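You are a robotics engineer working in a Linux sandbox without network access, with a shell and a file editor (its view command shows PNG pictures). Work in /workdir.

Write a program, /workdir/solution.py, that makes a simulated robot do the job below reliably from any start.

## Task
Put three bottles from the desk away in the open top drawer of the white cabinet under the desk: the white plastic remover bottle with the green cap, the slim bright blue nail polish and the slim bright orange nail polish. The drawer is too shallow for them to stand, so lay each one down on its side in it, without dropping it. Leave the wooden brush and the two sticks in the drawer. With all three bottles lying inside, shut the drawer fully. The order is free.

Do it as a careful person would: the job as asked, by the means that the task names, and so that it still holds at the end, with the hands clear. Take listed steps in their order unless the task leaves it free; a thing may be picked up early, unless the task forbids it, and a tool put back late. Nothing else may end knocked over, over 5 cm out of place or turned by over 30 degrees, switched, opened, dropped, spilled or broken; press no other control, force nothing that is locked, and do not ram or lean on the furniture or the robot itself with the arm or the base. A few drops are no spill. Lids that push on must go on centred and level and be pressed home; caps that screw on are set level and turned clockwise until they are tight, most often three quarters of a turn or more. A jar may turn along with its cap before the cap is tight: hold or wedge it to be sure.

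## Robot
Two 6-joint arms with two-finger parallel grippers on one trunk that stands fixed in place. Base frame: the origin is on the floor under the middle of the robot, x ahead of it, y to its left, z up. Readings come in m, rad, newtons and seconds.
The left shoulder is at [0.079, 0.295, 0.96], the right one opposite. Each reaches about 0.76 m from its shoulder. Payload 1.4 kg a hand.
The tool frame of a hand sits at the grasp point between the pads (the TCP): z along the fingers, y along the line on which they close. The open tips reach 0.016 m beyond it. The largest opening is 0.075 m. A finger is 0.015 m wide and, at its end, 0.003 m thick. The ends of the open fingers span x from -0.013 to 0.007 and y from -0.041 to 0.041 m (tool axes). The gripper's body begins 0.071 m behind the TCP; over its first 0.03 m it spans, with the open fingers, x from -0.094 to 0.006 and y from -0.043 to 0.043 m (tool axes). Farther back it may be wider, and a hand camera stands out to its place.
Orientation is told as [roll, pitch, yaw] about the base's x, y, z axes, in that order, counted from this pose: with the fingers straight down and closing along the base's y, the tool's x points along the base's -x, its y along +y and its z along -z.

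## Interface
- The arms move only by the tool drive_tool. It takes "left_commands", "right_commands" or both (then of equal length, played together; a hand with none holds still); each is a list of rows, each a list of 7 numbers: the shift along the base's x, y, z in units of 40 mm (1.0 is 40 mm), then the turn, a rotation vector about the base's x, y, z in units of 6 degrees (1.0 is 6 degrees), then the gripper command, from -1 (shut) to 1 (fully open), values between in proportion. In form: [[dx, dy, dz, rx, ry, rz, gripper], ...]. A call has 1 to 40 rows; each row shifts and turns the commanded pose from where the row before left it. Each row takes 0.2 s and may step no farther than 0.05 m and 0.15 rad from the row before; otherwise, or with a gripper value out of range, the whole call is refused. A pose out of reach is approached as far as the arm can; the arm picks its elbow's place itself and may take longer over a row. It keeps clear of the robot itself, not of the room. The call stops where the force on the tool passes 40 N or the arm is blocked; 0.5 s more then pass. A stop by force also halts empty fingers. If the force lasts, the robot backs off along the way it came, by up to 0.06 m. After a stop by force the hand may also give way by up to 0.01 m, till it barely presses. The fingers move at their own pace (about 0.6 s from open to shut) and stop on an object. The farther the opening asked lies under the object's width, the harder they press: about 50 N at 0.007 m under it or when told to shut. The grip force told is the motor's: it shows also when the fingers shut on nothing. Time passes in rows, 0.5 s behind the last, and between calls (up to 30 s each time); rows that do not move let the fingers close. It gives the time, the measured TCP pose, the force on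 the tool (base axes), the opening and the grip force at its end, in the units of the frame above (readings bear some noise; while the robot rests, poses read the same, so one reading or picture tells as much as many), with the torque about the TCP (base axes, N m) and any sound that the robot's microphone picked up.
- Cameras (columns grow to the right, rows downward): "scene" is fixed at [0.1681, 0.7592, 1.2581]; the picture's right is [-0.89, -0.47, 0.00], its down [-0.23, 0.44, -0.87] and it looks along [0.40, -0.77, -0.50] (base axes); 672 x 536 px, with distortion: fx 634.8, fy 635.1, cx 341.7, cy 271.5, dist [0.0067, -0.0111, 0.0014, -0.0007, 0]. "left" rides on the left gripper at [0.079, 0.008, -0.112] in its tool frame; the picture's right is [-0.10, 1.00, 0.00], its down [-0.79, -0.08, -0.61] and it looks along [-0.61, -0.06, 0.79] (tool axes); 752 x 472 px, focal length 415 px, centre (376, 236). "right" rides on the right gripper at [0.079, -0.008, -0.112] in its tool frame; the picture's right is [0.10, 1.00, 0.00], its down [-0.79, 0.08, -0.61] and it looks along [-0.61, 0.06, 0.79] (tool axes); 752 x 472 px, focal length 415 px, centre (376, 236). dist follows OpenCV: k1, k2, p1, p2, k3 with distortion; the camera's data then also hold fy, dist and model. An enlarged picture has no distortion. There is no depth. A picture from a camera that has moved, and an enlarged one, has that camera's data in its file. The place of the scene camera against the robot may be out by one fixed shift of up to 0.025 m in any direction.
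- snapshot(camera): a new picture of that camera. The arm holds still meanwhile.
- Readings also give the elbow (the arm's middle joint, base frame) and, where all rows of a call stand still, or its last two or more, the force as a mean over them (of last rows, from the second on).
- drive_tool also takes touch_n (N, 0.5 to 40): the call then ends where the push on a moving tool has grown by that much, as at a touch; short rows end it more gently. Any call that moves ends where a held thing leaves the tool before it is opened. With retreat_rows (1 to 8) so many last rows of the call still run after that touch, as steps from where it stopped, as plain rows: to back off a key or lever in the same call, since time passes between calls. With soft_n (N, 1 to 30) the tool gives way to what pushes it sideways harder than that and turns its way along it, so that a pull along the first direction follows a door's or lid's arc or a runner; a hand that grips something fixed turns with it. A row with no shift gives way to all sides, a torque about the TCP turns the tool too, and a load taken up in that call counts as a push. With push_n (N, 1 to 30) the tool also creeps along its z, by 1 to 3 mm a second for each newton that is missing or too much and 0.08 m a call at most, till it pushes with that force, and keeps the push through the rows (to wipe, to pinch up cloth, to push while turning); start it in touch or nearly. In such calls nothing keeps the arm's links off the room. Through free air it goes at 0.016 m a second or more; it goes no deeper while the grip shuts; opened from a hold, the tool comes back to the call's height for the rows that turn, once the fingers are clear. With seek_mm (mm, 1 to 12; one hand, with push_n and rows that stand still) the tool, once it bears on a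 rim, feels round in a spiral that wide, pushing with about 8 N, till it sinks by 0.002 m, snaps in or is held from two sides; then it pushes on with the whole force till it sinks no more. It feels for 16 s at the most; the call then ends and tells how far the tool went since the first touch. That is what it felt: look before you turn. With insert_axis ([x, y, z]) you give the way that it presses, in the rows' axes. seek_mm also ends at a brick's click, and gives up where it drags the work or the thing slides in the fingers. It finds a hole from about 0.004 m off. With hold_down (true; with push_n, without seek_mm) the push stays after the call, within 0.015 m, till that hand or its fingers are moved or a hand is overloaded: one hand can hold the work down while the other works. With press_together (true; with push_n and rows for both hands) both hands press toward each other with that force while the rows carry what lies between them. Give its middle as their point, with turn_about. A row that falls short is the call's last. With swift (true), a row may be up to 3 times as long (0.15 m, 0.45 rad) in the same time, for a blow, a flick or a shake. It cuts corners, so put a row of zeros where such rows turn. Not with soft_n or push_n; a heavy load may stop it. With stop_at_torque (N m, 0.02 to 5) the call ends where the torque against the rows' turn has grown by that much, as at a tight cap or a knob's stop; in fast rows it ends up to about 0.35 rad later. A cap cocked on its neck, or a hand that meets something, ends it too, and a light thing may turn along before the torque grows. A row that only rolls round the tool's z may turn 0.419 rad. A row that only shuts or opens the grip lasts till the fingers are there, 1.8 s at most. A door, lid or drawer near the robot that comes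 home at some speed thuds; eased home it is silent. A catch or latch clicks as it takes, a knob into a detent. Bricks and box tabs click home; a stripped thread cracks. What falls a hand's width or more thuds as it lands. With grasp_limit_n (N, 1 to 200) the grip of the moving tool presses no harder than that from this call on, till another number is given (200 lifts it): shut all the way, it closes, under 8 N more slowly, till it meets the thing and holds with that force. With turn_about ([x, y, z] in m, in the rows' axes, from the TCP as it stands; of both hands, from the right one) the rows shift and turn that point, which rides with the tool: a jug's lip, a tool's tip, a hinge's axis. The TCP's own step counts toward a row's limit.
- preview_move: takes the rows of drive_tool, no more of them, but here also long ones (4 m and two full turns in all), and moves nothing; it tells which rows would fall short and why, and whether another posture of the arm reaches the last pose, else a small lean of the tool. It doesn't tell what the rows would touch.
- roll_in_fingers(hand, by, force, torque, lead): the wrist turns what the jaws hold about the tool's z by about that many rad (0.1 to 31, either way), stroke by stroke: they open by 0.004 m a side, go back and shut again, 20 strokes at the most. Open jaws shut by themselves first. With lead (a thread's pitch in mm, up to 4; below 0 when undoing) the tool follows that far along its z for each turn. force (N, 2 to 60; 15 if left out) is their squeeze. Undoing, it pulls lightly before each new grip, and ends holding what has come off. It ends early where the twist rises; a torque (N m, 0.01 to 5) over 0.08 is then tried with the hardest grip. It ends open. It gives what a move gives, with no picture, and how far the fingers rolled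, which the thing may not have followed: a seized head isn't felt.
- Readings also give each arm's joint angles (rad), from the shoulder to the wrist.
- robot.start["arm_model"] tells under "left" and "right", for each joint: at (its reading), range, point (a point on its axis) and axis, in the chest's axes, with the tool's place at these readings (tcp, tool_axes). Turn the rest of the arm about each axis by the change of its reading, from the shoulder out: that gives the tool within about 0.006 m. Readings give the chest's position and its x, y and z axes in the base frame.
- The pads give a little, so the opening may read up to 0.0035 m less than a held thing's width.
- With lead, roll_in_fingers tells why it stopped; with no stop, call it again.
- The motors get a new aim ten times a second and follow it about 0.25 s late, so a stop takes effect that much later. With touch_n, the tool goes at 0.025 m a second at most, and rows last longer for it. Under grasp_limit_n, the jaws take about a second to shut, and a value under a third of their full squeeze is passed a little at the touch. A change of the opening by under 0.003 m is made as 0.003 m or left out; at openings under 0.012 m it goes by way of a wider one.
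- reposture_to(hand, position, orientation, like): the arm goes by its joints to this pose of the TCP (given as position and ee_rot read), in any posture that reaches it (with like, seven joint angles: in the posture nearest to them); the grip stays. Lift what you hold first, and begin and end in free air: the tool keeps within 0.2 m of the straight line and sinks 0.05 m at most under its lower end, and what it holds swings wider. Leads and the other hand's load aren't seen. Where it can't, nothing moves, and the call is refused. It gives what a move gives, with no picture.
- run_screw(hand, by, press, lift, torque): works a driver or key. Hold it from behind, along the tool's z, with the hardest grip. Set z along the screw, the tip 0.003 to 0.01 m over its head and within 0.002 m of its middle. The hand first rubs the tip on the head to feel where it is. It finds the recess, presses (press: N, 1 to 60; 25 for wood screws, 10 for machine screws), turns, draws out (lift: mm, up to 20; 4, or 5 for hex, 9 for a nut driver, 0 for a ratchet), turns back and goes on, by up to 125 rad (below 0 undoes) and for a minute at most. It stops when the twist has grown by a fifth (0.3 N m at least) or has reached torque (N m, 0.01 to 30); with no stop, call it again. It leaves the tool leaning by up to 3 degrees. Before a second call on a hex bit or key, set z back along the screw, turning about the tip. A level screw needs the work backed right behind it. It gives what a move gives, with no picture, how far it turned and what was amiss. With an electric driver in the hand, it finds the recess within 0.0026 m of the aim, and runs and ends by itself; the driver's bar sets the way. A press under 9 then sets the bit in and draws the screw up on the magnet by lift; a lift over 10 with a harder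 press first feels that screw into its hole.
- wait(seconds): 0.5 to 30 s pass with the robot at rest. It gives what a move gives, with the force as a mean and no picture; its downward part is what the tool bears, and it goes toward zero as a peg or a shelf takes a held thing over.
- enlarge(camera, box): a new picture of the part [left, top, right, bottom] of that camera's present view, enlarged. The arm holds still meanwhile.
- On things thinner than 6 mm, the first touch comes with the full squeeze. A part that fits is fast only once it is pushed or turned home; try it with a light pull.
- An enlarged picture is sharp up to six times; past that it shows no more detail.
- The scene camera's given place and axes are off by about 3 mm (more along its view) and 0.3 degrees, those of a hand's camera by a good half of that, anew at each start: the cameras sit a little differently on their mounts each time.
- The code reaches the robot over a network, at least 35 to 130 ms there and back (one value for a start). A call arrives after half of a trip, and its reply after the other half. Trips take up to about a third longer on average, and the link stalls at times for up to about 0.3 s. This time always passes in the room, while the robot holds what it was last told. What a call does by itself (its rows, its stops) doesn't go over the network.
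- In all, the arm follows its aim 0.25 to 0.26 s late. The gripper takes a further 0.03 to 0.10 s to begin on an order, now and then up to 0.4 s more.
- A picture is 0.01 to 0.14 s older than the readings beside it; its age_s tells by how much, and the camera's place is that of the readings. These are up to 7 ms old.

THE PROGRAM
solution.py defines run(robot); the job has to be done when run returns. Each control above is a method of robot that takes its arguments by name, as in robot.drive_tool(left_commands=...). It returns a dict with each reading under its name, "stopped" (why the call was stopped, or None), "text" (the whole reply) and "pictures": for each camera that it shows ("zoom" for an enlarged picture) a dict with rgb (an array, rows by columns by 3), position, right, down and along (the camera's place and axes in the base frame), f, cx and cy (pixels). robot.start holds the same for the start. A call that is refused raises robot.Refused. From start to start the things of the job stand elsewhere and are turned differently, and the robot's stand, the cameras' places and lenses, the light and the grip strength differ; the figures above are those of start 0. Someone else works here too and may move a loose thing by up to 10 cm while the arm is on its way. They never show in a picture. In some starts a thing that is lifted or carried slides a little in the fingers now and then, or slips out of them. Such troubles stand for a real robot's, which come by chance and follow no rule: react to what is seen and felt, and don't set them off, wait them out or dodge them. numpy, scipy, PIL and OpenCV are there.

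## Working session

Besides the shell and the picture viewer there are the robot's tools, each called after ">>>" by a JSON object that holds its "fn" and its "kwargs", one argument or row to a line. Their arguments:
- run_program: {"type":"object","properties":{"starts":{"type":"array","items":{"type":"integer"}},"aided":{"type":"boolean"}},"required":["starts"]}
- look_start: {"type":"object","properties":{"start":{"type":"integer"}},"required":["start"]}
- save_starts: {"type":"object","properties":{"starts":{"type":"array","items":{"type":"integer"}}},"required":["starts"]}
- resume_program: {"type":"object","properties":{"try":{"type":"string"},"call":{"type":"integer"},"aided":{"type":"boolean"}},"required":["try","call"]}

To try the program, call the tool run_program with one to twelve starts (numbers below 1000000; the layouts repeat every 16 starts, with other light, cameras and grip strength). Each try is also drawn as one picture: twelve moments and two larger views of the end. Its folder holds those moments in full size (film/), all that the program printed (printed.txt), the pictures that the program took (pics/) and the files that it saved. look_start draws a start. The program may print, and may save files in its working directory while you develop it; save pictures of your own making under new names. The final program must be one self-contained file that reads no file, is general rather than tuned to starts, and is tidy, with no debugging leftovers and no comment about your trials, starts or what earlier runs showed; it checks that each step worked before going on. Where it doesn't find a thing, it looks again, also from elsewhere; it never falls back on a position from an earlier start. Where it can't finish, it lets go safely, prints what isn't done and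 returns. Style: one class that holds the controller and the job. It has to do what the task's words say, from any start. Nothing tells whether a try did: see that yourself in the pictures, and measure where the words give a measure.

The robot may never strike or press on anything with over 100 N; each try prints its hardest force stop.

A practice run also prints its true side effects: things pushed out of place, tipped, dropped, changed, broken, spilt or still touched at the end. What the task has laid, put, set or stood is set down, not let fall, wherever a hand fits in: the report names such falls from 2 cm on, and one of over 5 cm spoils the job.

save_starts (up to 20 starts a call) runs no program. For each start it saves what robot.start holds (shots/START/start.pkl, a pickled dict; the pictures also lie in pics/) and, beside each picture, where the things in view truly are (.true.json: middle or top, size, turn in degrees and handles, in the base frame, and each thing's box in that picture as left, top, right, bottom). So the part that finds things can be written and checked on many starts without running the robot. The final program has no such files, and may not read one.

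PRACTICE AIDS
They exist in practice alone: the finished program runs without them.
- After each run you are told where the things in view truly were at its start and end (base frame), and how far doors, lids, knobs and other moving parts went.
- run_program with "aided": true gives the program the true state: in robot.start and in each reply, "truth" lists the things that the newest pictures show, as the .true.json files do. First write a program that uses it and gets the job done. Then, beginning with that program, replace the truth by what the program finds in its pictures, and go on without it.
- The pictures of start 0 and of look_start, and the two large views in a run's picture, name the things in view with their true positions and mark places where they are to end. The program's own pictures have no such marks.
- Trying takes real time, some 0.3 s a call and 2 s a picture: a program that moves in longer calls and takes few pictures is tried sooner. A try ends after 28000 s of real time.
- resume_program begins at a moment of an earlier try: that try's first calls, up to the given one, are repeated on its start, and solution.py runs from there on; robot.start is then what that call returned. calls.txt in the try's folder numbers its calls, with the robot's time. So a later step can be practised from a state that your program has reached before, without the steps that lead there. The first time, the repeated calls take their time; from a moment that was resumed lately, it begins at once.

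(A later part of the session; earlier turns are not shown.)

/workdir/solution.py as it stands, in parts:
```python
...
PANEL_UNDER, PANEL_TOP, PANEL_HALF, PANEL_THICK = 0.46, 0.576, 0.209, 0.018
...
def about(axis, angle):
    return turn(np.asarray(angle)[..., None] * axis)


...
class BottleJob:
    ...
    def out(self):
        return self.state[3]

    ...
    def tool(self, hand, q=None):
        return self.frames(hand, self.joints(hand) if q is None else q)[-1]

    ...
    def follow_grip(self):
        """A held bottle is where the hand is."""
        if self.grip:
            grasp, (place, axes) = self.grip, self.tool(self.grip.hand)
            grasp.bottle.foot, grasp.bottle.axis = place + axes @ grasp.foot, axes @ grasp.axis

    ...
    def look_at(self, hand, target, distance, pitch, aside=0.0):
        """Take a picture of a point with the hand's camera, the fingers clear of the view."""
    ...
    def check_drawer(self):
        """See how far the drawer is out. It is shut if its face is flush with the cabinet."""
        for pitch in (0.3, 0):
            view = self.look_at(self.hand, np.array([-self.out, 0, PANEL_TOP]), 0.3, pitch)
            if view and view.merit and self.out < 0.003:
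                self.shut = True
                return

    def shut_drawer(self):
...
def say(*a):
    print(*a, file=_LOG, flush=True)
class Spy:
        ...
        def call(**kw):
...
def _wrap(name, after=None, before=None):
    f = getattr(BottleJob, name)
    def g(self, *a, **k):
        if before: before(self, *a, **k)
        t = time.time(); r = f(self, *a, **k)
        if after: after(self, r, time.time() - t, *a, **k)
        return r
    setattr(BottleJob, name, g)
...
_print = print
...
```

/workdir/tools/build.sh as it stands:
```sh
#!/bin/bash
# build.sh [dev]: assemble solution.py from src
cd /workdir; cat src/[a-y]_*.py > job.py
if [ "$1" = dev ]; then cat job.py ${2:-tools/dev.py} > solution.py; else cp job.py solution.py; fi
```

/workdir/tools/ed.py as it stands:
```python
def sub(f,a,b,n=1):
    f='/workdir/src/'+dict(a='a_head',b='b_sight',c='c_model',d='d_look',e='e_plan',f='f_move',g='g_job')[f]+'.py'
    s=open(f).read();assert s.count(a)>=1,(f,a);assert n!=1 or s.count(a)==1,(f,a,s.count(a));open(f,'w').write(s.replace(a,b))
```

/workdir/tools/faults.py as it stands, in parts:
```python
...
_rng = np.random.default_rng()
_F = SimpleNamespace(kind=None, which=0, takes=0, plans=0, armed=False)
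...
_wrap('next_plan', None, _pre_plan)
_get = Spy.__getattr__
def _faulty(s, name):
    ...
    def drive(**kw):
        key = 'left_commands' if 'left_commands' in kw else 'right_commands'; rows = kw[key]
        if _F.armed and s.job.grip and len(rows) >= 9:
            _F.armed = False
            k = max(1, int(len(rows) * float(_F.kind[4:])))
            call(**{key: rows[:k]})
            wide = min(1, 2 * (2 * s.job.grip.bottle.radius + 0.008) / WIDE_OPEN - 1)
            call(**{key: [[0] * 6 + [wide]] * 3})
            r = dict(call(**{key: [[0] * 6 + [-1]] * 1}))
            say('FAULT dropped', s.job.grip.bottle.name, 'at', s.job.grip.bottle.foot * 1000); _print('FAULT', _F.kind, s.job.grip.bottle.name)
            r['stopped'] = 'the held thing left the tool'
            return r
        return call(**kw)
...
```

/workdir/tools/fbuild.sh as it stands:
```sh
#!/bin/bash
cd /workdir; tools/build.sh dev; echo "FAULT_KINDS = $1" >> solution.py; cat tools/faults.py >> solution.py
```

```bash
cd /workdir/tools; cat > /tmp/e.py <<'EOF'
from ed import sub
sub('g', """        \"\"\"See how far the drawer is out. It is shut if its face is flush with the cabinet.\"\"\"
        for pitch in (0.3, 0):
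            view = self.look_at(self.hand, np.array([-self.out, 0, PANEL_TOP]), 0.3, pitch)
            if view and view.merit and self.out < 0.003:
                self.shut = True
                return
""", """        \"\"\"Measure how far the drawer is out. It is shut if its face is flush with the cabinet.\"\"\"
        for pitch, doubt in ((0.3, 0.015), (0, 0.03), (0.15, 0.06)):
            self.spread[3, 3] += doubt ** 2
            self.look_at(self.hand, np.array([-self.out, 0, PANEL_TOP]), 0.3, pitch)
            if self.spread[3, 3] < 0.001 ** 2:
                self.shut = abs(self.out) < 0.0025
                return
""")
EOF
PYTHONPATH=. python /tmp/e.py; python - <<'EOF'
p='/workdir/tools/faults.py';s=open(p).read()
s=s.replace("_get = Spy.__getattr__","""def _post_take(J, r, dt, g):
    if _F.kind == 'slide' and J.grip:
        g = J.grip; d = _rng.uniform(0.004, 0.016); t = _rng.uniform(-0.2, 0.2); T = about(Y, t)
        g.foot, g.axis = T @ (g.foot + d * g.axis), T @ g.axis; J.follow_grip(); say('FAULT slide', d * 1000, t)
_wrap('take', _post_take)
_play, _md = BottleJob.play, BottleJob.move_drawer
def _fplay(J, hand, path, speed, lead=1.0):
    if _F.short and _F.pushing and J.tool(hand)[0][0] > -_F.short - 0.01: return False
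    return _play(J, hand, path, speed, lead)
def _fmd(J, out):
    if _F.short: say('FAULT short', out * 1000); _print('FAULT short', round(out * 1000)); out = 0 if _F.short < 0.04 else out
    _F.short = 0; _md(J, out)
BottleJob.play, BottleJob.move_drawer = _fplay, _fmd
_F.pushing = False; _F.short = float(_rng.choice([0, 0.03, 0.035, 0.06]))
_wrap('plan_push', lambda *a: setattr(_F, 'planned', True))
_wrap('settle', lambda J, r, dt, h, q, tol: setattr(_F, 'pushing', getattr(_F, 'planned', False) and J.tool(h)[0][2] < 0.6))
_get = Spy.__getattr__""")
s=s.replace("r['stopped'] = 'the held thing left the tool'","if r[key[:-9] + '_opening'] < 0.01: r['stopped'] = 'the held thing left the tool'\n            elif k < len(rows): r = call(**{key: rows[k:]})")
open(p,'w').write(s)
EOF
./fbuild.sh "['drop0.02','drop0.02','drop0.12','drop0.17','slide','slide']"; cd ..; python -c "import ast;ast.parse(open('solution.py').read())"
```

```text
(no output)
```

>>> {"fn": "run_program", "kwargs": {
  "starts": [56,54,320002,64,67,72,69,74,75,76,78,88]
}}

```text
start 56: the program ran to its end; ended at 626 s after 190 calls; force stops 0; side effects: none; picture: runs/025_start56/film.png
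truly, at the start (base frame, m): tangerine nail polish middle [0.58, 0.035, 0.769], turned -90.0 degrees; top pedestal drawer inside top [0.543, 0.02, 0.49], turned -90.0 degrees; cobalt nail polish middle [0.63, -0.03, 0.769], turned -90.0 degrees; polish remover bottle middle [0.716, 0.129, 0.806], turned -134.0 degrees; top pedestal drawer middle [0.483, 0.02, 0.503], slid to 0.3 (shut 0.0, open 0.455); tangerine nail polish brush cap middle [0.58, 0.035, 0.783], turned -90.0 degrees; cobalt nail polish brush cap middle [0.63, -0.03, 0.783], turned -90.0 degrees; lid middle [0.716, 0.129, 0.867], turned -134.0 degrees
truly, at the end (base frame, m): top pedestal drawer middle [0.783, 0.02, 0.503], slid to -0.0 (shut 0.0, open 0.455)
truly, parts that move: top pedestal drawer slides from 0 (shut) to 455 (open) mm: 300 at the start, 0 to 300 on the way, -0 at the end; magnifier lens turns from 0 (shut) to 80 (open) degrees: 0 at the start, 0 to 0 on the way, 0 at the end; shaker switch turns from -11 (shut) to 11 (open) degrees: -11 at the start, -11 to -11 on the way, -11 at the end; middle pedestal drawer slides from 0 (shut) to 455 (open) mm: 0 at the start, 0 to 0 on the way, 0 at the end; dryer switch turns from -11 (shut) to 11 (open) degrees: -11 at the start, -11 to -11 on the way, -11 at the end; dryer fan turns from 0 (shut) to 360 (open) degrees: 0 at the start, 0 to 0 on the way, 0 at the end
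FAULT drop0.17 blue nail polish
Trying again: the blue nail polish slipped out of the fingers.
FAULT short 56

start 54: the program ran to its end; ended at 467 s after 156 calls; force stops 0; side effects: none; picture: runs/025_start54/film.png
truly, at the start (base frame, m): tangerine nail polish middle [0.63, -0.015, 0.769], turned -90.0 degrees; top pedestal drawer inside top [0.593, -0.03, 0.49], turned -90.0 degrees; cobalt nail polish middle [0.68, -0.08, 0.769], turned -90.0 degrees; polish remover bottle middle [0.773, -0.019, 0.806], turned -86.0 degrees; top pedestal drawer middle [0.533, -0.03, 0.503], slid to 0.3 (shut 0.0, open 0.455); tangerine nail polish brush cap middle [0.63, -0.015, 0.783], turned -90.0 degrees; cobalt nail polish brush cap middle [0.68, -0.08, 0.783], turned -90.0 degrees
truly, at the end (base frame, m): tangerine nail polish middle [0.715, -0.141, 0.503], turned -1.0 degrees; cobalt nail polish middle [0.708, -0.03, 0.503], turned -153.0 degrees; polish remover bottle middle [0.878, -0.103, 0.514], turned 31.0 degrees; top pedestal drawer middle [0.833, -0.03, 0.503], slid to -0.0 (shut 0.0, open 0.455)
truly, parts that move: top pedestal drawer slides from 0 (shut) to 455 (open) mm: 300 at the start, 0 to 300 on the way, -0 at the end; magnifier lens turns from 0 (shut) to 80 (open) degrees: 0 at the start, 0 to 0 on the way, 0 at the end; dryer fan turns from 0 (shut) to 360 (open) degrees: 0 at the start, 0 to 0 on the way, 0 at the end; shaker switch turns from -11 (shut) to 11 (open) degrees: -11 at the start, -11 to -11 on the way, -11 at the end; dryer switch turns from -11 (shut) to 11 (open) degrees: -11 at the start, -11 to -11 on the way, -11 at the end; shaker cup slides from -8 (shut) to 8 (open) mm: 0 at the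 start, 0 to 0 on the way, 0 at the end; middle pedestal drawer slides from 0 (shut) to 455 (open) mm: 0 at the start, 0 to 0 on the way, 0 at the end
FAULT drop0.02 remover bottle
Trying again: the remover bottle slid to its neck in the fingers.
FAULT short 54

start 320002: the program ran to its end; ended at 488 s after 149 calls; force stops 0; side effects: none; picture: runs/025_start320002/film.png
truly, at the start (base frame, m): tangerine nail polish middle [0.63, -0.015, 0.769], turned -90.0 degrees; top pedestal drawer inside top [0.593, -0.03, 0.49], turned -90.0 degrees; cobalt nail polish middle [0.68, -0.08, 0.769], turned -90.0 degrees; polish remover bottle middle [0.628, 0.066, 0.806], turned -27.0 degrees; top pedestal drawer middle [0.533, -0.03, 0.503], slid to 0.3 (shut 0.0, open 0.455); lid middle [0.628, 0.066, 0.867], turned -27.0 degrees; tangerine nail polish brush cap middle [0.63, -0.015, 0.783], turned -90.0 degrees; cobalt nail polish brush cap middle [0.68, -0.08, 0.783], turned -90.0 degrees
truly, at the end (base frame, m): tangerine nail polish middle [0.719, -0.141, 0.503], turned 0.0 degrees; polish remover bottle middle [0.883, -0.087, 0.514], turned 28.0 degrees; top pedestal drawer middle [0.833, -0.03, 0.503], slid to -0.0 (shut 0.0, open 0.455)
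truly, parts that move: top pedestal drawer slides from 0 (shut) to 455 (open) mm: 300 at the start, 0 to 300 on the way, -0 at the end; middle pedestal drawer slides from 0 (shut) to 455 (open) mm: 0 at the start, 0 to 0 on the way, 0 at the end; magnifier lens turns from 0 (shut) to 80 (open) degrees: 0 at the start, 0 to 0 on the way, 0 at the end; shaker switch turns from -11 (shut) to 11 (open) degrees: -11 at the start, -11 to -11 on the way, -11 at the end
FAULT drop0.17 remover bottle
Trying again: the remover bottle slid to its neck in the fingers.

start 64: the program ran to its end; ended at 448 s after 146 calls; force stops 0; side effects: none; picture: runs/025_start64/film.png
truly, at the start (base frame, m): tangerine nail polish middle [0.58, 0.135, 0.769], turned -90.0 degrees; top pedestal drawer inside top [0.543, 0.12, 0.49], turned -90.0 degrees; cobalt nail polish middle [0.63, 0.07, 0.769], turned -90.0 degrees; polish remover bottle middle [0.664, 0.224, 0.806], turned -57.0 degrees; top pedestal drawer middle [0.483, 0.12, 0.503], slid to 0.3 (shut 0.0, open 0.455); tangerine nail polish brush cap middle [0.58, 0.135, 0.783], turned -90.0 degrees; lid middle [0.664, 0.224, 0.867], turned -57.0 degrees; cobalt nail polish brush cap middle [0.63, 0.07, 0.783], turned -90.0 degrees
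truly, at the end (base frame, m): top pedestal drawer middle [0.783, 0.12, 0.503], slid to -0.0 (shut 0.0, open 0.455); top chest drawer middle [0.1, -0.692, 0.81], slid to -0.0 (shut 0.0, open 0.343)
truly, parts that move: top pedestal drawer slides from 0 (shut) to 455 (open) mm: 300 at the start, 0 to 300 on the way, -0 at the end; magnifier lens turns from 0 (shut) to 80 (open) degrees: 0 at the start, 0 to 0 on the way, 0 at the end; middle pedestal drawer slides from 0 (shut) to 455 (open) mm: 0 at the start, 0 to 0 on the way, 0 at the end; dryer switch turns from -11 (shut) to 11 (open) degrees: -11 at the start, -11 to -11 on the way, -11 at the end; shaker switch turns from -11 (shut) to 11 (open) degrees: -11 at the start, -11 to -11 on the way, -11 at the end; top chest drawer slides from 0 (shut) to 343 (open) mm: -0 at the start, -0 to -0 on the way, -0 at the end
FAULT drop0.12 remover bottle
Trying again: the remover bottle slipped out of the fingers.

start 67: the program ran to its end; ended at 525 s after 161 calls; force stops 0; side effects: none; picture: runs/025_start67/film.png
truly, at the start (base frame, m): tangerine nail polish middle [0.58, 0.085, 0.769], turned -90.0 degrees; top pedestal drawer inside top [0.543, 0.07, 0.49], turned -90.0 degrees; cobalt nail polish middle [0.63, 0.02, 0.769], turned -90.0 degrees; polish remover bottle middle [0.644, 0.157, 0.806], turned 76.0 degrees; top pedestal drawer middle [0.483, 0.07, 0.503], slid to 0.3 (shut 0.0, open 0.455); tangerine nail polish brush cap middle [0.58, 0.085, 0.783], turned -90.0 degrees; lid middle [0.644, 0.157, 0.867], turned 76.0 degrees; cobalt nail polish brush cap middle [0.63, 0.02, 0.783], turned -90.0 degrees
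truly, at the end (base frame, m): top pedestal drawer middle [0.783, 0.07, 0.503], slid to -0.0 (shut 0.0, open 0.455); top chest drawer middle [0.1, -0.742, 0.81], slid to -0.0 (shut 0.0, open 0.343)
truly, parts that move: top pedestal drawer slides from 0 (shut) to 455 (open) mm: 300 at the start, 0 to 300 on the way, -0 at the end; magnifier lens turns from 0 (shut) to 80 (open) degrees: 0 at the start, 0 to 0 on the way, 0 at the end; middle pedestal drawer slides from 0 (shut) to 455 (open) mm: 0 at the start, 0 to 0 on the way, 0 at the end; top chest drawer slides from 0 (shut) to 343 (open) mm: -0 at the start, -0 to -0 on the way, -0 at the end
FAULT drop0.17 remover bottle
Trying again: the remover bottle slipped out of the fingers.
FAULT short 26

start 72: the program ran to its end; ended at 557 s after 182 calls; force stops 0; side effects: none; picture: runs/025_start72/film.png
truly, at the start (base frame, m): tangerine nail polish middle [0.58, 0.035, 0.769], turned -90.0 degrees; top pedestal drawer inside top [0.543, 0.02, 0.49], turned -90.0 degrees; cobalt nail polish middle [0.63, -0.03, 0.769], turned -90.0 degrees; polish remover bottle middle [0.716, 0.129, 0.806], turned -134.0 degrees; top pedestal drawer middle [0.483, 0.02, 0.503], slid to 0.3 (shut 0.0, open 0.455); tangerine nail polish brush cap middle [0.58, 0.035, 0.783], turned -90.0 degrees; cobalt nail polish brush cap middle [0.63, -0.03, 0.783], turned -90.0 degrees; lid middle [0.716, 0.129, 0.867], turned -134.0 degrees
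truly, at the end (base frame, m): top pedestal drawer middle [0.783, 0.02, 0.503], slid to -0.0 (shut 0.0, open 0.455)
truly, parts that move: top pedestal drawer slides from 0 (shut) to 455 (open) mm: 300 at the start, 0 to 300 on the way, -0 at the end; magnifier lens turns from 0 (shut) to 80 (open) degrees: 0 at the start, 0 to 0 on the way, 0 at the end; shaker switch turns from -11 (shut) to 11 (open) degrees: -11 at the start, -11 to -11 on the way, -11 at the end; middle pedestal drawer slides from 0 (shut) to 455 (open) mm: 0 at the start, 0 to 0 on the way, 0 at the end; dryer switch turns from -11 (shut) to 11 (open) degrees: -11 at the start, -11 to -11 on the way, -11 at the end; dryer fan turns from 0 (shut) to 360 (open) degrees: 0 at the start, 0 to 0 on the way, 0 at the end
FAULT drop0.02 orange nail polish
Trying again: the orange nail polish slid to its neck in the fingers.
FAULT short 25

start 69: the program ran to its end; ended at 665 s after 209 calls; force stops 0; side effects: none; picture: runs/025_start69/film.png
truly, at the start (base frame, m): tangerine nail polish middle [0.506, -0.315, 0.769], turned -135.0 degrees; top pedestal drawer inside top [0.469, -0.299, 0.49], turned -135.0 degrees; cobalt nail polish middle [0.495, -0.396, 0.769], turned -135.0 degrees; polish remover bottle middle [0.585, -0.276, 0.806], turned 124.0 degrees; top pedestal drawer middle [0.426, -0.256, 0.503], slid to 0.3 (shut 0.0, open 0.455); tangerine nail polish brush cap middle [0.506, -0.315, 0.783], turned -135.0 degrees; cobalt nail polish brush cap middle [0.495, -0.396, 0.783], turned -135.0 degrees; lid middle [0.585, -0.276, 0.867], turned 124.0 degrees
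truly, at the end (base frame, m): tangerine nail polish middle [0.479, -0.458, 0.503], turned -50.0 degrees; cobalt nail polish middle [0.728, -0.485, 0.503], turned -34.0 degrees; polish remover bottle middle [0.615, -0.548, 0.514], turned 150.0 degrees; top pedestal drawer middle [0.638, -0.468, 0.503], slid to -0.0 (shut 0.0, open 0.455)
truly, parts that move: top pedestal drawer slides from 0 (shut) to 455 (open) mm: 300 at the start, 0 to 300 on the way, -0 at the end; magnifier lens turns from 0 (shut) to 80 (open) degrees: 0 at the start, 0 to 0 on the way, 0 at the end; middle pedestal drawer slides from 0 (shut) to 455 (open) mm: 0 at the start, 0 to 0 on the way, 0 at the end; shaker switch turns from -11 (shut) to 11 (open) degrees: -11 at the start, -11 to -11 on the way, -11 at the end
FAULT drop0.12 blue nail polish
Trying again: the blue nail polish slid to its neck in the fingers.
Trying again: no bottle that is left can be seen and reached.

start 74: the program ran to its end; ended at 408 s after 126 calls; force stops 0; side effects: none; picture: runs/025_start74/film.png
truly, at the start (base frame, m): tangerine nail polish middle [0.63, -0.015, 0.769], turned -90.0 degrees; top pedestal drawer inside top [0.593, -0.03, 0.49], turned -90.0 degrees; cobalt nail polish middle [0.68, -0.08, 0.769], turned -90.0 degrees; polish remover bottle middle [0.714, 0.043, 0.806], turned -76.0 degrees; top pedestal drawer middle [0.533, -0.03, 0.503], slid to 0.3 (shut 0.0, open 0.455); tangerine nail polish brush cap middle [0.63, -0.015, 0.783], turned -90.0 degrees; cobalt nail polish brush cap middle [0.68, -0.08, 0.783], turned -90.0 degrees; lid middle [0.714, 0.043, 0.867], turned -76.0 degrees
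truly, at the end (base frame, m): tangerine nail polish middle [0.707, -0.137, 0.503], turned -2.0 degrees; polish remover bottle middle [0.873, 0.002, 0.514], turned -169.0 degrees; top pedestal drawer middle [0.833, -0.03, 0.503], slid to -0.0 (shut 0.0, open 0.455)
truly, parts that move: top pedestal drawer slides from 0 (shut) to 455 (open) mm: 300 at the start, -0 to 300 on the way, -0 at the end; magnifier lens turns from 0 (shut) to 80 (open) degrees: 0 at the start, 0 to 0 on the way, 0 at the end; shaker switch turns from -11 (shut) to 11 (open) degrees: -11 at the start, -11 to -11 on the way, -11 at the end; middle pedestal drawer slides from 0 (shut) to 455 (open) mm: 0 at the start, 0 to 0 on the way, 0 at the end; shaker cup slides from -8 (shut) to 8 (open) mm: 0 at the start, 0 to 0 on the way, 0 at the end
FAULT drop0.02 remover bottle

start 75: the program ran to its end; ended at 537 s after 177 calls; force stops 0; side effects: none; picture: runs/025_start75/film.png
truly, at the start (base frame, m): tangerine nail polish middle [0.63, 0.085, 0.769], turned -90.0 degrees; top pedestal drawer inside top [0.593, 0.07, 0.49], turned -90.0 degrees; cobalt nail polish middle [0.68, 0.02, 0.769], turned -90.0 degrees; polish remover bottle middle [0.745, 0.222, 0.806], turned 92.0 degrees; top pedestal drawer middle [0.533, 0.07, 0.503], slid to 0.3 (shut 0.0, open 0.455); tangerine nail polish brush cap middle [0.63, 0.085, 0.783], turned -90.0 degrees; lid middle [0.745, 0.222, 0.867], turned 92.0 degrees; cobalt nail polish brush cap middle [0.68, 0.02, 0.783], turned -90.0 degrees
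truly, at the end (base frame, m): top pedestal drawer middle [0.833, 0.07, 0.503], slid to -0.0 (shut 0.0, open 0.455); top chest drawer middle [0.15, -0.742, 0.81], slid to -0.0 (shut 0.0, open 0.343)
truly, parts that move: top pedestal drawer slides from 0 (shut) to 455 (open) mm: 300 at the start, 0 to 300 on the way, -0 at the end; magnifier lens turns from 0 (shut) to 80 (open) degrees: 0 at the start, 0 to 0 on the way, 0 at the end; shaker switch turns from -11 (shut) to 11 (open) degrees: -11 at the start, -11 to -11 on the way, -11 at the end; middle pedestal drawer slides from 0 (shut) to 455 (open) mm: 0 at the start, 0 to 0 on the way, 0 at the end; shaker cup slides from -8 (shut) to 8 (open) mm: 0 at the start, 0 to 0 on the way, 0 at the end; top chest drawer slides from 0 (shut) to 343 (open) mm: -0 at the start, -0 to -0 on the way, -0 at the end
FAULT drop0.02 remover bottle
Trying again: the remover bottle slid to its neck in the fingers.
FAULT short 23

start 76: the program ran to its end; ended at 422 s after 128 calls; force stops 0; side effects: none; picture: runs/025_start76/film.png
truly, at the start (base frame, m): tangerine nail polish middle [0.63, 0.185, 0.769], turned -90.0 degrees; top pedestal drawer inside top [0.593, 0.17, 0.49], turned -90.0 degrees; cobalt nail polish middle [0.68, 0.12, 0.769], turned -90.0 degrees; polish remover bottle middle [0.71, 0.326, 0.806], turned 71.0 degrees; top pedestal drawer middle [0.533, 0.17, 0.503], slid to 0.3 (shut 0.0, open 0.455); tangerine nail polish brush cap middle [0.63, 0.185, 0.783], turned -90.0 degrees; lid middle [0.71, 0.326, 0.867], turned 71.0 degrees; cobalt nail polish brush cap middle [0.68, 0.12, 0.783], turned -90.0 degrees
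truly, at the end (base frame, m): top pedestal drawer middle [0.833, 0.17, 0.503], slid to -0.0 (shut 0.0, open 0.455); top chest drawer middle [0.15, -0.642, 0.81], slid to -0.0 (shut 0.0, open 0.343)
truly, parts that move: top pedestal drawer slides from 0 (shut) to 455 (open) mm: 300 at the start, 0 to 300 on the way, -0 at the end; top chest drawer slides from 0 (shut) to 343 (open) mm: -0 at the start, -0 to -0 on the way, -0 at the end; magnifier lens turns from 0 (shut) to 80 (open) degrees: 0 at the start, 0 to 0 on the way, 0 at the end; middle pedestal drawer slides from 0 (shut) to 455 (open) mm: 0 at the start, 0 to 0 on the way, 0 at the end; dryer switch turns from -11 (shut) to 11 (open) degrees: -11 at the start, -11 to -11 on the way, -11 at the end
FAULT short 27

start 78: the program ran to its end; ended at 423 s after 126 calls; force stops 0; side effects: none; picture: runs/025_start78/film.png
truly, at the start (base frame, m): tangerine nail polish middle [0.63, -0.015, 0.769], turned -90.0 degrees; top pedestal drawer inside top [0.593, -0.03, 0.49], turned -90.0 degrees; cobalt nail polish middle [0.68, -0.08, 0.769], turned -90.0 degrees; polish remover bottle middle [0.6, 0.12, 0.806], turned 174.0 degrees; top pedestal drawer middle [0.533, -0.03, 0.503], slid to 0.3 (shut 0.0, open 0.455); lid middle [0.6, 0.12, 0.867], turned 174.0 degrees; tangerine nail polish brush cap middle [0.63, -0.015, 0.783], turned -90.0 degrees
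truly, at the end (base frame, m): tangerine nail polish middle [0.713, -0.14, 0.503], turned -2.0 degrees; polish remover bottle middle [0.868, -0.068, 0.514], turned -157.0 degrees; top pedestal drawer middle [0.833, -0.03, 0.503], slid to -0.0 (shut 0.0, open 0.455)
truly, parts that move: top pedestal drawer slides from 0 (shut) to 455 (open) mm: 300 at the start, 0 to 300 on the way, -0 at the end; middle pedestal drawer slides from 0 (shut) to 455 (open) mm: 0 at the start, 0 to 0 on the way, 0 at the end; magnifier lens turns from 0 (shut) to 80 (open) degrees: 0 at the start, 0 to 0 on the way, 0 at the end
FAULT short 25

start 88: the program ran to its end; ended at 524 s after 168 calls; force stops 0; side effects: none; picture: runs/025_start88/film.png
truly, at the start (base frame, m): tangerine nail polish middle [0.58, 0.035, 0.769], turned -90.0 degrees; top pedestal drawer inside top [0.543, 0.02, 0.49], turned -90.0 degrees; cobalt nail polish middle [0.63, -0.03, 0.769], turned -90.0 degrees; polish remover bottle middle [0.716, 0.129, 0.806], turned -134.0 degrees; top pedestal drawer middle [0.483, 0.02, 0.503], slid to 0.3 (shut 0.0, open 0.455); tangerine nail polish brush cap middle [0.58, 0.035, 0.783], turned -90.0 degrees; lid middle [0.716, 0.129, 0.867], turned -134.0 degrees; cobalt nail polish brush cap middle [0.63, -0.03, 0.783], turned -90.0 degrees
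truly, at the end (base frame, m): top pedestal drawer middle [0.783, 0.02, 0.503], slid to -0.0 (shut 0.0, open 0.455)
truly, parts that move: top pedestal drawer slides from 0 (shut) to 455 (open) mm: 300 at the start, 0 to 300 on the way, -0 at the end; magnifier lens turns from 0 (shut) to 80 (open) degrees: 0 at the start, 0 to 0 on the way, 0 at the end; middle pedestal drawer slides from 0 (shut) to 455 (open) mm: 0 at the start, 0 to 0 on the way, 0 at the end; dryer switch turns from -11 (shut) to 11 (open) degrees: -11 at the start, -11 to -11 on the way, -11 at the end; shaker switch turns from -11 (shut) to 11 (open) degrees: -11 at the start, -11 to -11 on the way, -11 at the end
FAULT drop0.02 orange nail polish
Trying again: the orange nail polish slid to its neck in the fingers.
FAULT short 33
```

```bash
cd /workdir; cat > tools/last.py <<'EOF'
import sys,glob,cv2,numpy as np,re
ims=[]
for d in sorted(glob.glob(f'/workdir/runs/{sys.argv[1]}*')):
    calls=open(d+'/calls.txt').read()
    files=sorted(f for f in glob.glob(d+'/pics/*.png') if not f.split('/')[-1].startswith('000'))
    k=max(i for i,f in enumerate(files) if 'scene' in f.split('/')[-1])
    im=cv2.imread(files[k-1]);im=cv2.resize(im,(470,295),interpolation=cv2.INTER_AREA)
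    cv2.putText(im,d.split('start')[-1],(5,22),0,.7,(0,255,255),2);ims.append(im)
while len(ims)%3:ims.append(0*ims[0])
cv2.imwrite('/workdir/view/last.png',np.vstack([np.hstack(ims[i:i+3]) for i in range(0,len(ims),3)]))
EOF
python tools/last.py 025; for s in 56 64 67 69; do echo "== $s"; grep -h "^PLAN\|PRINT\|FAULT" runs/025_start$s/log.txt | cut -c1-190; done; echo; awk '/^PUSH_DRAWER/{f=1} f' runs/025_start88/log.txt | cut -c1-170 | head -24
```

```text
== 56
FAULT kind drop0.17 2
PLAN (66s) orange nail polish right cost 0.99 slant 80 foot [29.2 -0.   7.2] op 0.062 | bed [-217.8  -96.9] hd 86 tilt 8 lean 7 c 0.5 place [-218.3 -106.6  508.8]
PLAN (32s) blue nail polish right cost 1.16 slant 75 foot [28.5 -0.   9.7] op 0.062 | bed [-219.3 -103.5] hd 85 tilt 10 lean 9 c 0.7 place [-219.8 -113.1  509.7]
FAULT dropped blue nail polish at [ 53.8 -50.1 740.4]
PRINT Trying again: the blue nail polish slipped out of the fingers.
PLAN (53s) blue nail polish left cost 1.42 slant 85 foot [29.7 -0.   4.6] op 0.062 | bed [-220.5  -22.4] hd -90 tilt 12 lean -9 c 0.8 place [-220.2  -12.7  510.6]
PLAN (6s) remover bottle left cost 1.35 slant 65 foot [55.2  0.  23.5] op 0.075 | bed [-81.2  13. ] hd -137 tilt 10 lean 24 c 1.3 place [-75.1  17.5 520.4]
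FAULT short 56.083398795646445
== 64
FAULT kind drop0.12 3
PLAN (58s) orange nail polish left cost 0.90 slant 80 foot [29.2 -0.   7.2] op 0.062 | bed [-219.9  -53.9] hd -83 tilt 10 lean -9 c 0.7 place [-220.7  -44.3  509.4]
PLAN (73s) blue nail polish left cost 1.45 slant 80 foot [28.2  0.  13.1] op 0.062 | bed [-71.  -81.7] hd -122 tilt 10 lean 27 c 1.0 place [-68.5 -70.8 514.2]
PLAN (26s) remover bottle left cost 0.90 slant 70 foot [74.   0.  24.8] op 0.075 | bed [-71.2  30.2] hd -126 tilt 5 lean 18 c 0.7 place [-76.6  21.6 517. ]
FAULT dropped remover bottle at [ 79.9 109.  741.3]
PRINT Trying again: the remover bottle slipped out of the fingers.
PLAN (19s) remover bottle left cost 0.90 slant 70 foot [74.  -0.  24.8] op 0.075 | bed [-69.3  35.1] hd -124 tilt 5 lean 19 c 0.7 place [-74.5  26.3 518.2]
== 67
FAULT kind drop0.17 3
PLAN (66s) orange nail polish left cost 0.95 slant 80 foot [29.2  0.   7.2] op 0.062 | bed [-222.6  -24.6] hd -88 tilt 10 lean -12 c 0.7 place [-222.6  -14.9  510.1]
PLAN (40s) blue nail polish right cost 1.76 slant 85 foot [29.2 -0.  10.6] op 0.062 | bed [-75.1 -99.3] hd 105 tilt 5 lean -25 c 0.8 place [ -75.6 -109.9  513.7]
PLAN (23s) remover bottle left cost 1.31 slant 70 foot [66.5 -0.  22.1] op 0.075 | bed [-65.7  33.8] hd -121 tilt 5 lean 20 c 0.9 place [-66.2  31.6 517. ]
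FAULT dropped remover bottle at [ 61.9  86.7 739.2]
PRINT Trying again: the remover bottle slipped out of the fingers.
PLAN (29s) remover bottle left cost 0.96 slant 70 foot [57.1 -0.  18.6] op 0.075 | bed [-73.1  18.6] hd -122 tilt 5 lean 19 c 0.9 place [-68.4  24.9 516.9]
FAULT short 26.137907578932086
== 69
FAULT kind drop0.12 3
PLAN (46s) orange nail polish right cost 0.98 slant 75 foot [28.5  0.   9.7] op 0.062 | bed [-219.5 -101.8] hd 84 tilt 11 lean 10 c 0.6 place [-220.1 -111.5  509.9]
PLAN (45s) remover bottle right cost 0.76 slant 70 foot [57.1  0.  18.6] op 0.075 | bed [-70.3 -72.3] hd 105 tilt 4 lean -17 c 0.7 place [-67.7 -79.7 516. ]
PLAN (4s) blue nail polish right cost 1.55 slant 70 foot [27.5  0.  12.1] op 0.062 | bed [-76.   60.1] hd 102 tilt 16 lean -18 c 1.1 place [-74.5  50.6 512.2]
FAULT dropped blue nail polish at [ 52.2 -50.3 739.3]
PRINT Trying again: the blue nail polish slid to its neck in the fingers.
PLAN (3s) blue nail polish right cost 1.63 slant 75 foot [26.9  0.  15.5] op 0.062 | bed [-57.5  59.6] hd 105 tilt 10 lean -24 c 0.7 place [-58.   48.6 514.1]
PLAN (0s) NONE
PRINT Trying again: no bottle that is left can be seen and reached.

PUSH_DRAWER real 1285s
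PUSH left (0.6s) cost 2.38
PUSH right (0.6s) cost 2.39
   #137 t451 l n2 d [0. 0. 0.] at [-235.    33.5  852.9] F [2.0, -1.5, -1.6] op 0.0 g0.0 {'grasp_limit_n': 20} 
  route left (0.5s) to [-329.7    0.9  566. ] q [-60.  71.  99.   8.   2.  29.] clear [136. 126.  97.  68.  56.  56.  41.  25.  21.]
   #138 t455 l n18 d [ -93.5  -29.2 -290.4] at [-330.2   -0.4  565.1] F [-0.3, -0.3, 1.5] op 0.0 g0.0  
  LOOK left pic29 (1.8s) merit 10 hits 96 share 0.48 prior 1.5 out 299.6 tool moved [-6.7 -0.8 -0.5]
   #140 t458 l n4 d [5.9 4.6 1.5] at [-330.7    1.8  565.5] F [-1.3, 2.0, 1.8] op 0.0 g0.0  
   #141 t460 l n9 d [63.2 -6.2  8.1] at [-291.9    5.1  565.8] F [-1.8, -3.2, -1.2] op 0.0 g0.1  
   #142 t462 l n9 d [56.2  4.1  3.9] at [-237.2    6.9  563.3] F [-2.9, -1.8, -0.5] op 0.0 g0.0  
   #143 t465 l n9 d [55.7  4.1 -0. ] at [-181.6   11.2  562.1] F [-4.8, -0.6, 3.1] op 0.0 g0.0  
   #144 t467 l n9 d [54.9  2.3  5.4] at [-124.7   14.8  560.7] F [-7.1, 0.8, 2.9] op 0.0 g0.1  
   #145 t469 l n7 d [35.8 -1.5  2.8] at [-89.8  16.9 559.3] F [-8.3, 2.9, 6.0] op 0.0 g0.0  
   #146 t471 l n6 d [25.  -1.4  2.5] at [-62.2  18.2 558.6] F [-5.4, 1.1, 4.0] op 0.0 g0.0  
   #147 t472 l n5 d [16.1 -2.5  1.8] at [-44.4  18.7 557.6] F [-7.1, 2.7, 7.1] op 0.0 g0.1  
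FAULT short 33.28439645679465
   #148 t475 l n11 d [-87.2 -22.    4.2] at [-113.6   -7.2  575.8] F [1.9, -0.8, -3.7] op 0.0 g0.1  
  route left (0.8s) to [-124.    15.   752.5] q [-36.  46.  94.  15. -10. -28.] clear [72. 72. 77. 84. 87. 82. 69. 61. 59.]
   #149 t480 l n19 d [-16.8  27.1 160. ] at [-122.7   13.3  755.7] F [-5.7, 3.5, 1.3] op 75.0 g0.1  
  LOOK left pic30 (1.8s) merit 43 hits 321 share 0.73 prior 2.5 out 21.1 tool moved [ 2.  -3.3  3.2]
PUSH_DRAWER real 1349s
PUSH left (0.6s) cost 0.56
PUSH right (0.6s) cost 1.08
   #151 t488 l n2 d [0. 0. 0.] at [-119.9    9.3  759.1] F [-4.0, 2.7, 1.3] op 0.0 g0.1 {'grasp_limit_n': 20} 
```

View /workdir/view/last.png

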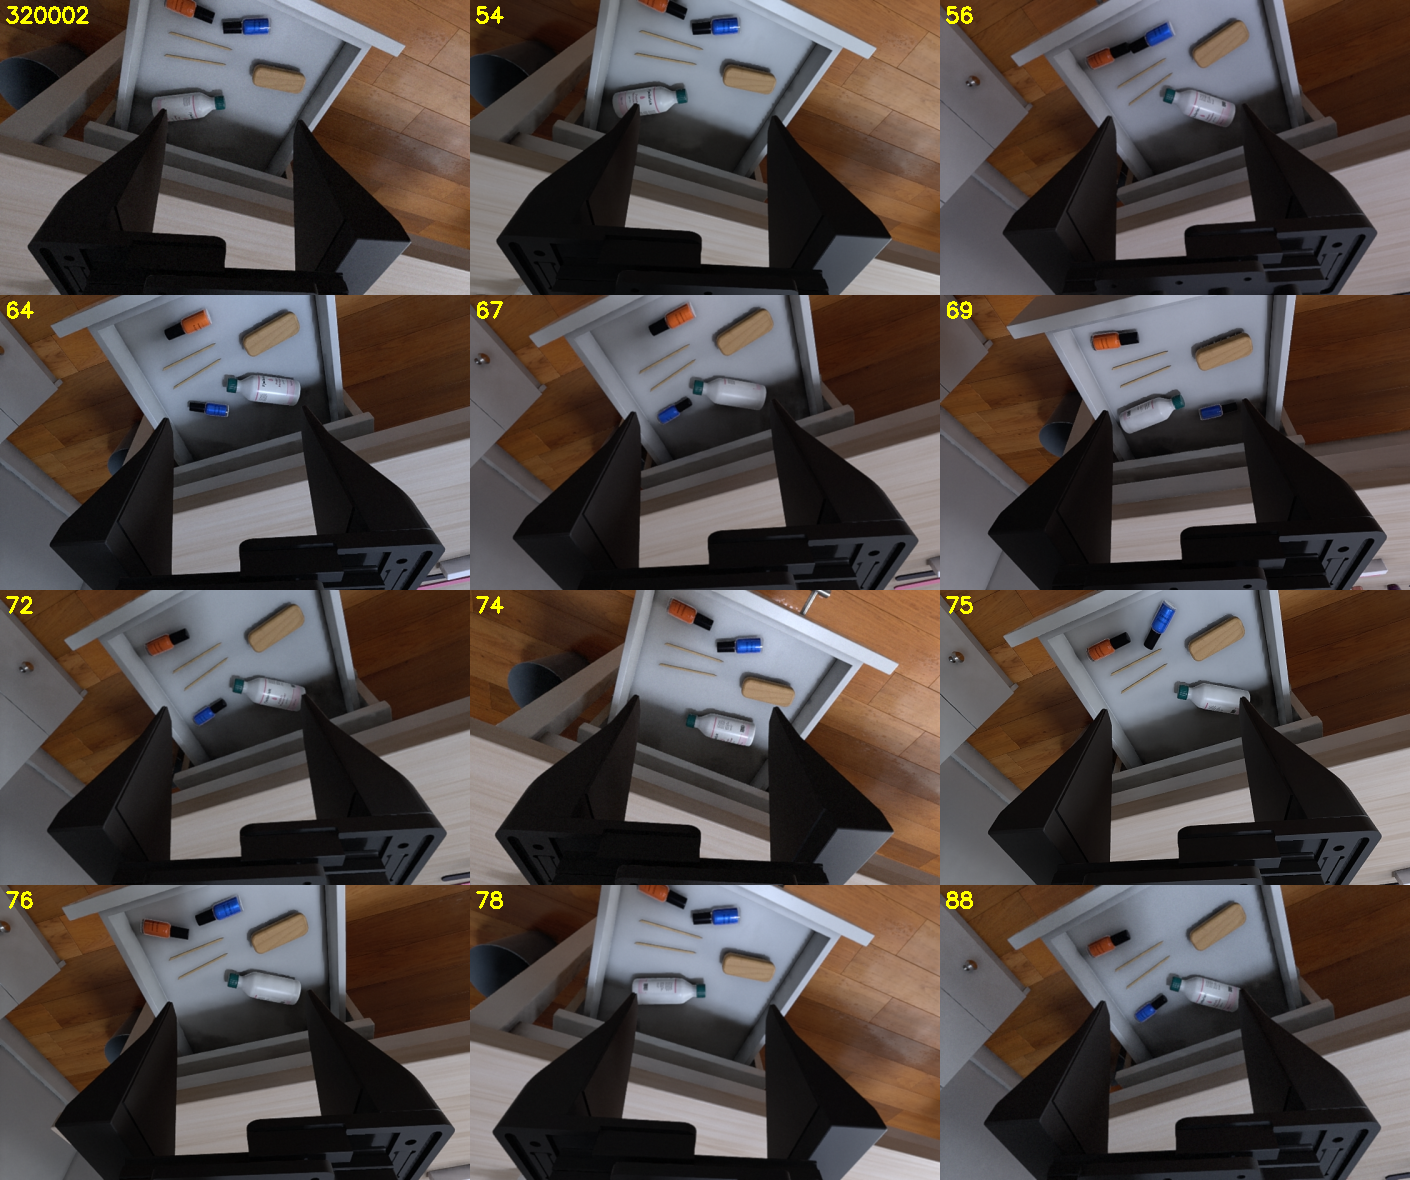

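```bash
cd /workdir; awk '/^PLAN/{n++} n==1' runs/025_start56/log.txt | grep -v "^   #\|slide to\|route" | cut -c1-200 | tail -42
```

```text
      oran unconf L l0.02/1.00 r0.39 s0.24 [-230.6 -141.1  502.4] [11 99  1]
      blue CONF S l0.89/1.00 r2.53 s0.52 [ 53.9 -53.9 740.1] [  0   0 100]
      blue OK S l1.00/1.00 r2.72 s0.53 [ 52.2 -54.5 740.2] [  0   0 100]
      remo CONF S l1.00/1.00 r2.15 s0.65 [138.7 106.2 741.2] [  0   0 100]
      remo OK S l1.00/1.00 r2.14 s0.65 [139.5 105.4 740.6] [  0   0 100]
      oran unconf L l0.20/0.20 r0.52 s0.47 [-220.6 -142.5  502.8] [ -8 100   0]
      contents [-167.8   79. ][ 45.5 101.3  36. ] [-135.2  -71.4][  7.1 106.3  12. ] [-170.7  -71.5][  6.8 108.7  12. ]
  LOOK right pic11 (5.6s) merit 6 hits 52 share 0.79 prior 0.7 out 299.6 tool moved [-1.5 -0.1 -1.6]
  LOOK scene pic12 (8.5s) merit 27 hits 397 share 0.62 prior 0.0 out 299.6 tool moved 
      oran unconf L l-0.00/1.00 r0.45 s0.23 [-229.6 -138.8  502.1] [  8 100   1]
      blue CONF S l0.97/1.00 r2.67 s0.53 [ 53.6 -54.9 739.8] [  0   0 100]
      blue OK S l0.93/1.00 r2.60 s0.53 [ 53.3 -53.9 740.2] [  0   0 100]
      remo CONF S l1.00/1.00 r2.13 s0.65 [139.4 105.4 740.7] [  0   0 100]
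      remo OK S l1.00/1.00 r2.15 s0.65 [138.2 106.6 741.6] [  0   0 100]
      blue CONF S l1.00/1.00 r2.49 s0.47 [ 54.4 -51.9 738.5] [  0   0 100]
      blue OK S l1.00/1.00 r2.56 s0.47 [ 52.8 -51.  739.4] [  0   0 100]
      remo CONF S l0.81/0.85 r1.60 s0.63 [136.7 107.3 740.8] [  0   0 100]
      remo OK S l0.81/0.85 r1.62 s0.63 [134.6 106.2 741.3] [  0   0 100]
      contents [-167.8   79. ][ 45.5 101.3  36. ] [-135.2  -71.4][  7.1 106.3  12. ] [-170.7  -71.5][  6.8 108.7  12. ]
  LOOK right pic13 (5.4s) merit 7 hits 87 share 0.79 prior 0.1 out 299.6 tool moved [ 0.1  0.  -0.5]
      remo CONF S l0.55/0.55 r1.25 s0.66 [135.6 111.7 739.9] [  0  -1 100]
      contents [-167.8   79. ][ 45.5 101.3  36. ] [-135.2  -71.4][  7.1 106.3  12. ] [-170.7  -71.5][  6.8 108.7  12. ]
  LOOK right pic14 (4.0s) merit 3 hits 21 share 0.92 prior 0.2 out 299.6 tool moved [ 0.2  2.  -1.1]
      blue CONF S l1.00/1.00 r2.44 s0.47 [ 56.2 -49.8 739. ] [  0   0 100]
      blue OK S l1.00/1.00 r2.40 s0.48 [ 57.2 -50.  738.3] [  0   0 100]
      remo CONF S l1.00/1.00 r1.95 s0.54 [140.1 108.3 739.8] [  0   0 100]
      remo OK S l1.00/1.00 r1.95 s0.54 [140.  108.3 739.8] [  0   0 100]
      contents [-167.8   79. ][ 45.5 101.3  36. ] [-135.2  -71.4][  7.1 106.3  12. ] [-170.7  -71.5][  6.8 108.7  12. ]
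  LOOK right pic15 (6.3s) merit 5 hits 99 share 0.67 prior 0.7 out 299.6 tool moved [-3.5 -1.  -2.5]
      blue CONF S l0.98/1.00 r2.30 s0.41 [ 50.6 -49.9 738. ] [  0   0 100]
      blue OK S l1.00/1.00 r2.27 s0.48 [ 51.8 -50.6 737.9] [  0   0 100]
      remo CONF S l0.96/1.00 r1.73 s0.45 [139.1 111.  737.6] [  0   0 100]
      remo OK S l0.96/1.00 r1.78 s0.52 [143.3 117.2 735.9] [  0   0 100]
      contents [-167.8   79. ][ 45.5 101.3  36. ] [-135.2  -71.4][  7.1 106.3  12. ] [-170.7  -71.5][  6.8 108.7  12. ]
  LOOK right pic16 (5.3s) merit 3 hits 27 share 0.89 prior 0.1 out 299.6 tool moved [ 0.1  0.7 -0.8]
      blue CONF S l1.00/1.00 r2.62 s0.62 [ 56.8 -49.7 739.4] [  0   0 100]
      blue OK S l1.00/1.00 r2.52 s0.65 [ 58.1 -49.7 738.6] [  0   0 100]
      contents [-167.8   79. ][ 45.5 101.3  36. ] [-135.2  -71.4][  7.1 106.3  12. ] [-170.7  -71.5][  6.8 108.7  12. ]
  LOOK right pic17 (6.6s) merit 29 hits 208 share 0.64 prior 0.1 out 299.6 tool moved [-0.1 -1.5 -0.1]
      contents [-167.8   79. ][ 45.5 101.3  36. ] [-135.2  -71.4][  7.1 106.3  12. ] [-170.7  -71.5][  6.8 108.7  12. ] [-15.6 114.5][60. 24. 12.] [-133.6   86.5][11.8 35.1 12. ]
  LOOK right pic18 (3.5s) merit 28 hits 210 share 0.63 prior 0.5 out 299.6 tool moved [-1.1  1.5  2.2]
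      contents [-135.2  -71.4][  7.1 106.3  12. ] [-170.7  -71.5][  6.8 108.7  12. ] [-166.1   79.7][ 47.  118.1  36. ] [-14.9 101.9][33.4 14.1 12. ] [-138.5  -49.7][ 6.3 69.5 12. ]
```

```bash
cd /workdir; awk '/^PLAN/{n++} n==4||n==5' runs/025_start69/log.txt | awk '/^SET_DOWN/{f=1} f' | grep "LOOK\|blue\|SURVEY\|PRINT" | cut -c1-200 | head -40
```

```text
SURVEY real 1474s
  LOOK right pic49 (2.1s) merit 41 hits 302 share 0.76 prior 0.5 out 300.2 tool moved [-1.1 -0.4  1.3]
  LOOK scene pic50 (3.6s) merit 32 hits 367 share 0.56 prior 0.1 out 300.0 tool moved 
      blue CONF L l0.95/1.00 r2.03 s0.71 [-21.3  21.8 503.8] [-14  99   1]
      blue OK L l0.97/1.00 r2.07 s0.72 [-21.1  21.3 503.4] [-12  99   0]
      blue CONF L l0.88/1.00 r1.81 s0.73 [-22.1  22.5 502.7] [-11  99   0]
      blue OK L l0.88/1.00 r1.80 s0.72 [-22.4  22.5 503. ] [-10  99   0]
  LOOK right pic51 (1.6s) merit 6 hits 43 share 0.86 prior 0.2 out 300.0 tool moved [-0.9  0.6 -1. ]
  LOOK scene pic52 (3.1s) merit 33 hits 379 share 0.58 prior 0.0 out 300.0 tool moved 
      blue CONF L l0.92/1.00 r1.99 s0.69 [-19.7  21.  502.9] [-14  99   0]
      blue OK L l0.95/1.00 r2.03 s0.69 [-20.3  20.9 502.9] [-12  99   0]
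  LOOK right pic53 (1.8s) merit 6 hits 88 share 0.82 prior 0.3 out 299.9 tool moved [ 0.4  0.1 -0.4]
  LOOK right pic54 (1.5s) merit 3 hits 23 share 0.92 prior 0.2 out 299.9 tool moved [-0.   1.3 -1. ]
  LOOK right pic55 (1.6s) merit 6 hits 90 share 0.74 prior 0.3 out 299.9 tool moved [-0.9  1.3  0.8]
  LOOK right pic56 (1.5s) merit 3 hits 26 share 0.90 prior 0.0 out 299.9 tool moved [-0.  -0.3  0.4]
  LOOK right pic57 (2.2s) merit 32 hits 218 share 0.67 prior 0.4 out 299.9 tool moved [ 2.  -1.9  0.7]
      blue CONF L l0.96/1.00 r1.94 s0.70 [-21.4  22.5 502.6] [-12  99   2]
      blue OK L l0.96/1.00 r1.94 s0.70 [-21.3  22.5 502.6] [-12  99   2]
  LOOK right pic58 (1.8s) merit 36 hits 251 share 0.75 prior 0.7 out 299.9 tool moved [-1.5  1.4  0.4]
      blue CONF L l0.99/1.00 r1.94 s0.67 [-22.3  22.9 503. ] [-10 100   0]
      blue OK L l0.99/1.00 r1.97 s0.66 [-22.1  22.6 502.8] [-11  99   1]
PRINT Trying again: no bottle that is left can be seen and reached.
SURVEY real 1555s
  LOOK left pic59 (2.0s) merit 35 hits 263 share 0.74 prior 1.4 out 299.8 tool moved [-6.  -4.  -4.3]
  LOOK scene pic60 (2.8s) merit 40 hits 490 share 0.75 prior 0.0 out 299.8 tool moved 
      blue CONF L l0.90/1.00 r1.98 s0.75 [-20.2  20.9 502.8] [-13  99   0]
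      blue OK L l0.94/1.00 r2.02 s0.75 [-20.6  20.7 502.9] [-12  99   0]
      blue CONF L l0.93/1.00 r1.84 s0.75 [-20.7  20.8 502.8] [-12  99   0]
      blue OK L l0.96/1.00 r1.87 s0.75 [-21.3  20.6 503.2] [-11  99  -1]
  LOOK right pic61 (1.9s) merit 40 hits 291 share 0.75 prior 0.6 out 299.8 tool moved [ 0.5 -1.   1.2]
  LOOK right pic62 (1.8s) merit 17 hits 172 share 0.75 prior 3.4 out 299.8 tool moved [ 5.5 -6.5 -2. ]
  LOOK right pic63 (1.8s) merit 40 hits 303 share 0.77 prior 0.4 out -0.9 tool moved [-0.8  0.8  1.6]
```

```bash
cd /workdir; grep -n "oran" runs/025_start56/log.txt | sed -n 14,30p | cut -c1-150; echo; awk '/^PLAN/{n++} n==4||n==5' runs/025_start69/log.txt | awk '/^SET_DOWN/{f=1} f' | grep "LOOK\|oran\|remo" | cut -c1-150 | head -14; python - <<'EOF'
import cv2,glob,numpy as np
def pic(r,n):
    f=sorted(f for f in glob.glob(f'runs/{r}/pics/*.png') if not f.split('/')[-1].startswith('000'))[n-1]
    return cv2.resize(cv2.imread(f),(752,472))
cv2.imwrite('view/a.png',np.vstack([np.hstack([pic('025_start56',9),pic('025_start56',10)]),np.hstack([pic('025_start69',49),pic('025_start69',50)])]))
EOF
```

```text
305:      oran OK L l0.89/1.00 r1.89 s0.58 [-226.  -139.7  502.4] [  3 100   1]
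310:      oran CONF L l0.98/1.00 r2.06 s0.47 [-226.4 -141.9  502.7] [  3 100  -1]
311:      oran OK L l0.98/1.00 r2.04 s0.46 [-226.4 -141.9  502.7] [  3 100  -1]
375:      oran CONF L l0.81/1.00 r1.87 s0.59 [-226.2 -141.3  502.6] [  4 100   0]
376:      oran OK L l0.87/1.00 r1.87 s0.57 [-226.4 -138.8  503.1] [  4 100   1]
381:      oran CONF L l1.00/1.00 r2.00 s0.47 [-226.8 -141.2  503. ] [  5 100  -1]
382:      oran OK L l1.00/1.00 r2.05 s0.46 [-226.5 -141.6  502.9] [  2 100  -1]

  LOOK right pic49 (2.1s) merit 41 hits 302 share 0.76 prior 0.5 out 300.2 tool moved [-1.1 -0.4  1.3]
  LOOK scene pic50 (3.6s) merit 32 hits 367 share 0.56 prior 0.1 out 300.0 tool moved 
      remo CONF L l1.00/1.00 r1.87 s0.57 [ -40.4 -135.   510.9] [-30  95   2]
      remo OK L l1.00/1.00 r1.88 s0.57 [ -39.8 -135.1  510.3] [-30  95   3]
      remo CONF L l0.86/1.00 r2.03 s0.66 [ -49.5 -138.5  520.2] [-23  97  -4]
      remo OK L l0.86/1.00 r2.03 s0.66 [ -49.6 -138.5  520.2] [-23  97  -4]
  LOOK right pic51 (1.6s) merit 6 hits 43 share 0.86 prior 0.2 out 300.0 tool moved [-0.9  0.6 -1. ]
  LOOK scene pic52 (3.1s) merit 33 hits 379 share 0.58 prior 0.0 out 300.0 tool moved 
      remo CONF L l1.00/1.00 r1.86 s0.58 [ -40.3 -134.7  514.1] [-30  95   0]
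      remo OK L l1.00/1.00 r1.88 s0.57 [ -40.6 -134.4  511.4] [-30  95   2]
  LOOK right pic53 (1.8s) merit 6 hits 88 share 0.82 prior 0.3 out 299.9 tool moved [ 0.4  0.1 -0.4]
  LOOK right pic54 (1.5s) merit 3 hits 23 share 0.92 prior 0.2 out 299.9 tool moved [-0.   1.3 -1. ]
  LOOK right pic55 (1.6s) merit 6 hits 90 share 0.74 prior 0.3 out 299.9 tool moved [-0.9  1.3  0.8]
  LOOK right pic56 (1.5s) merit 3 hits 26 share 0.90 prior 0.0 out 299.9 tool moved [-0.  -0.3  0.4]
```

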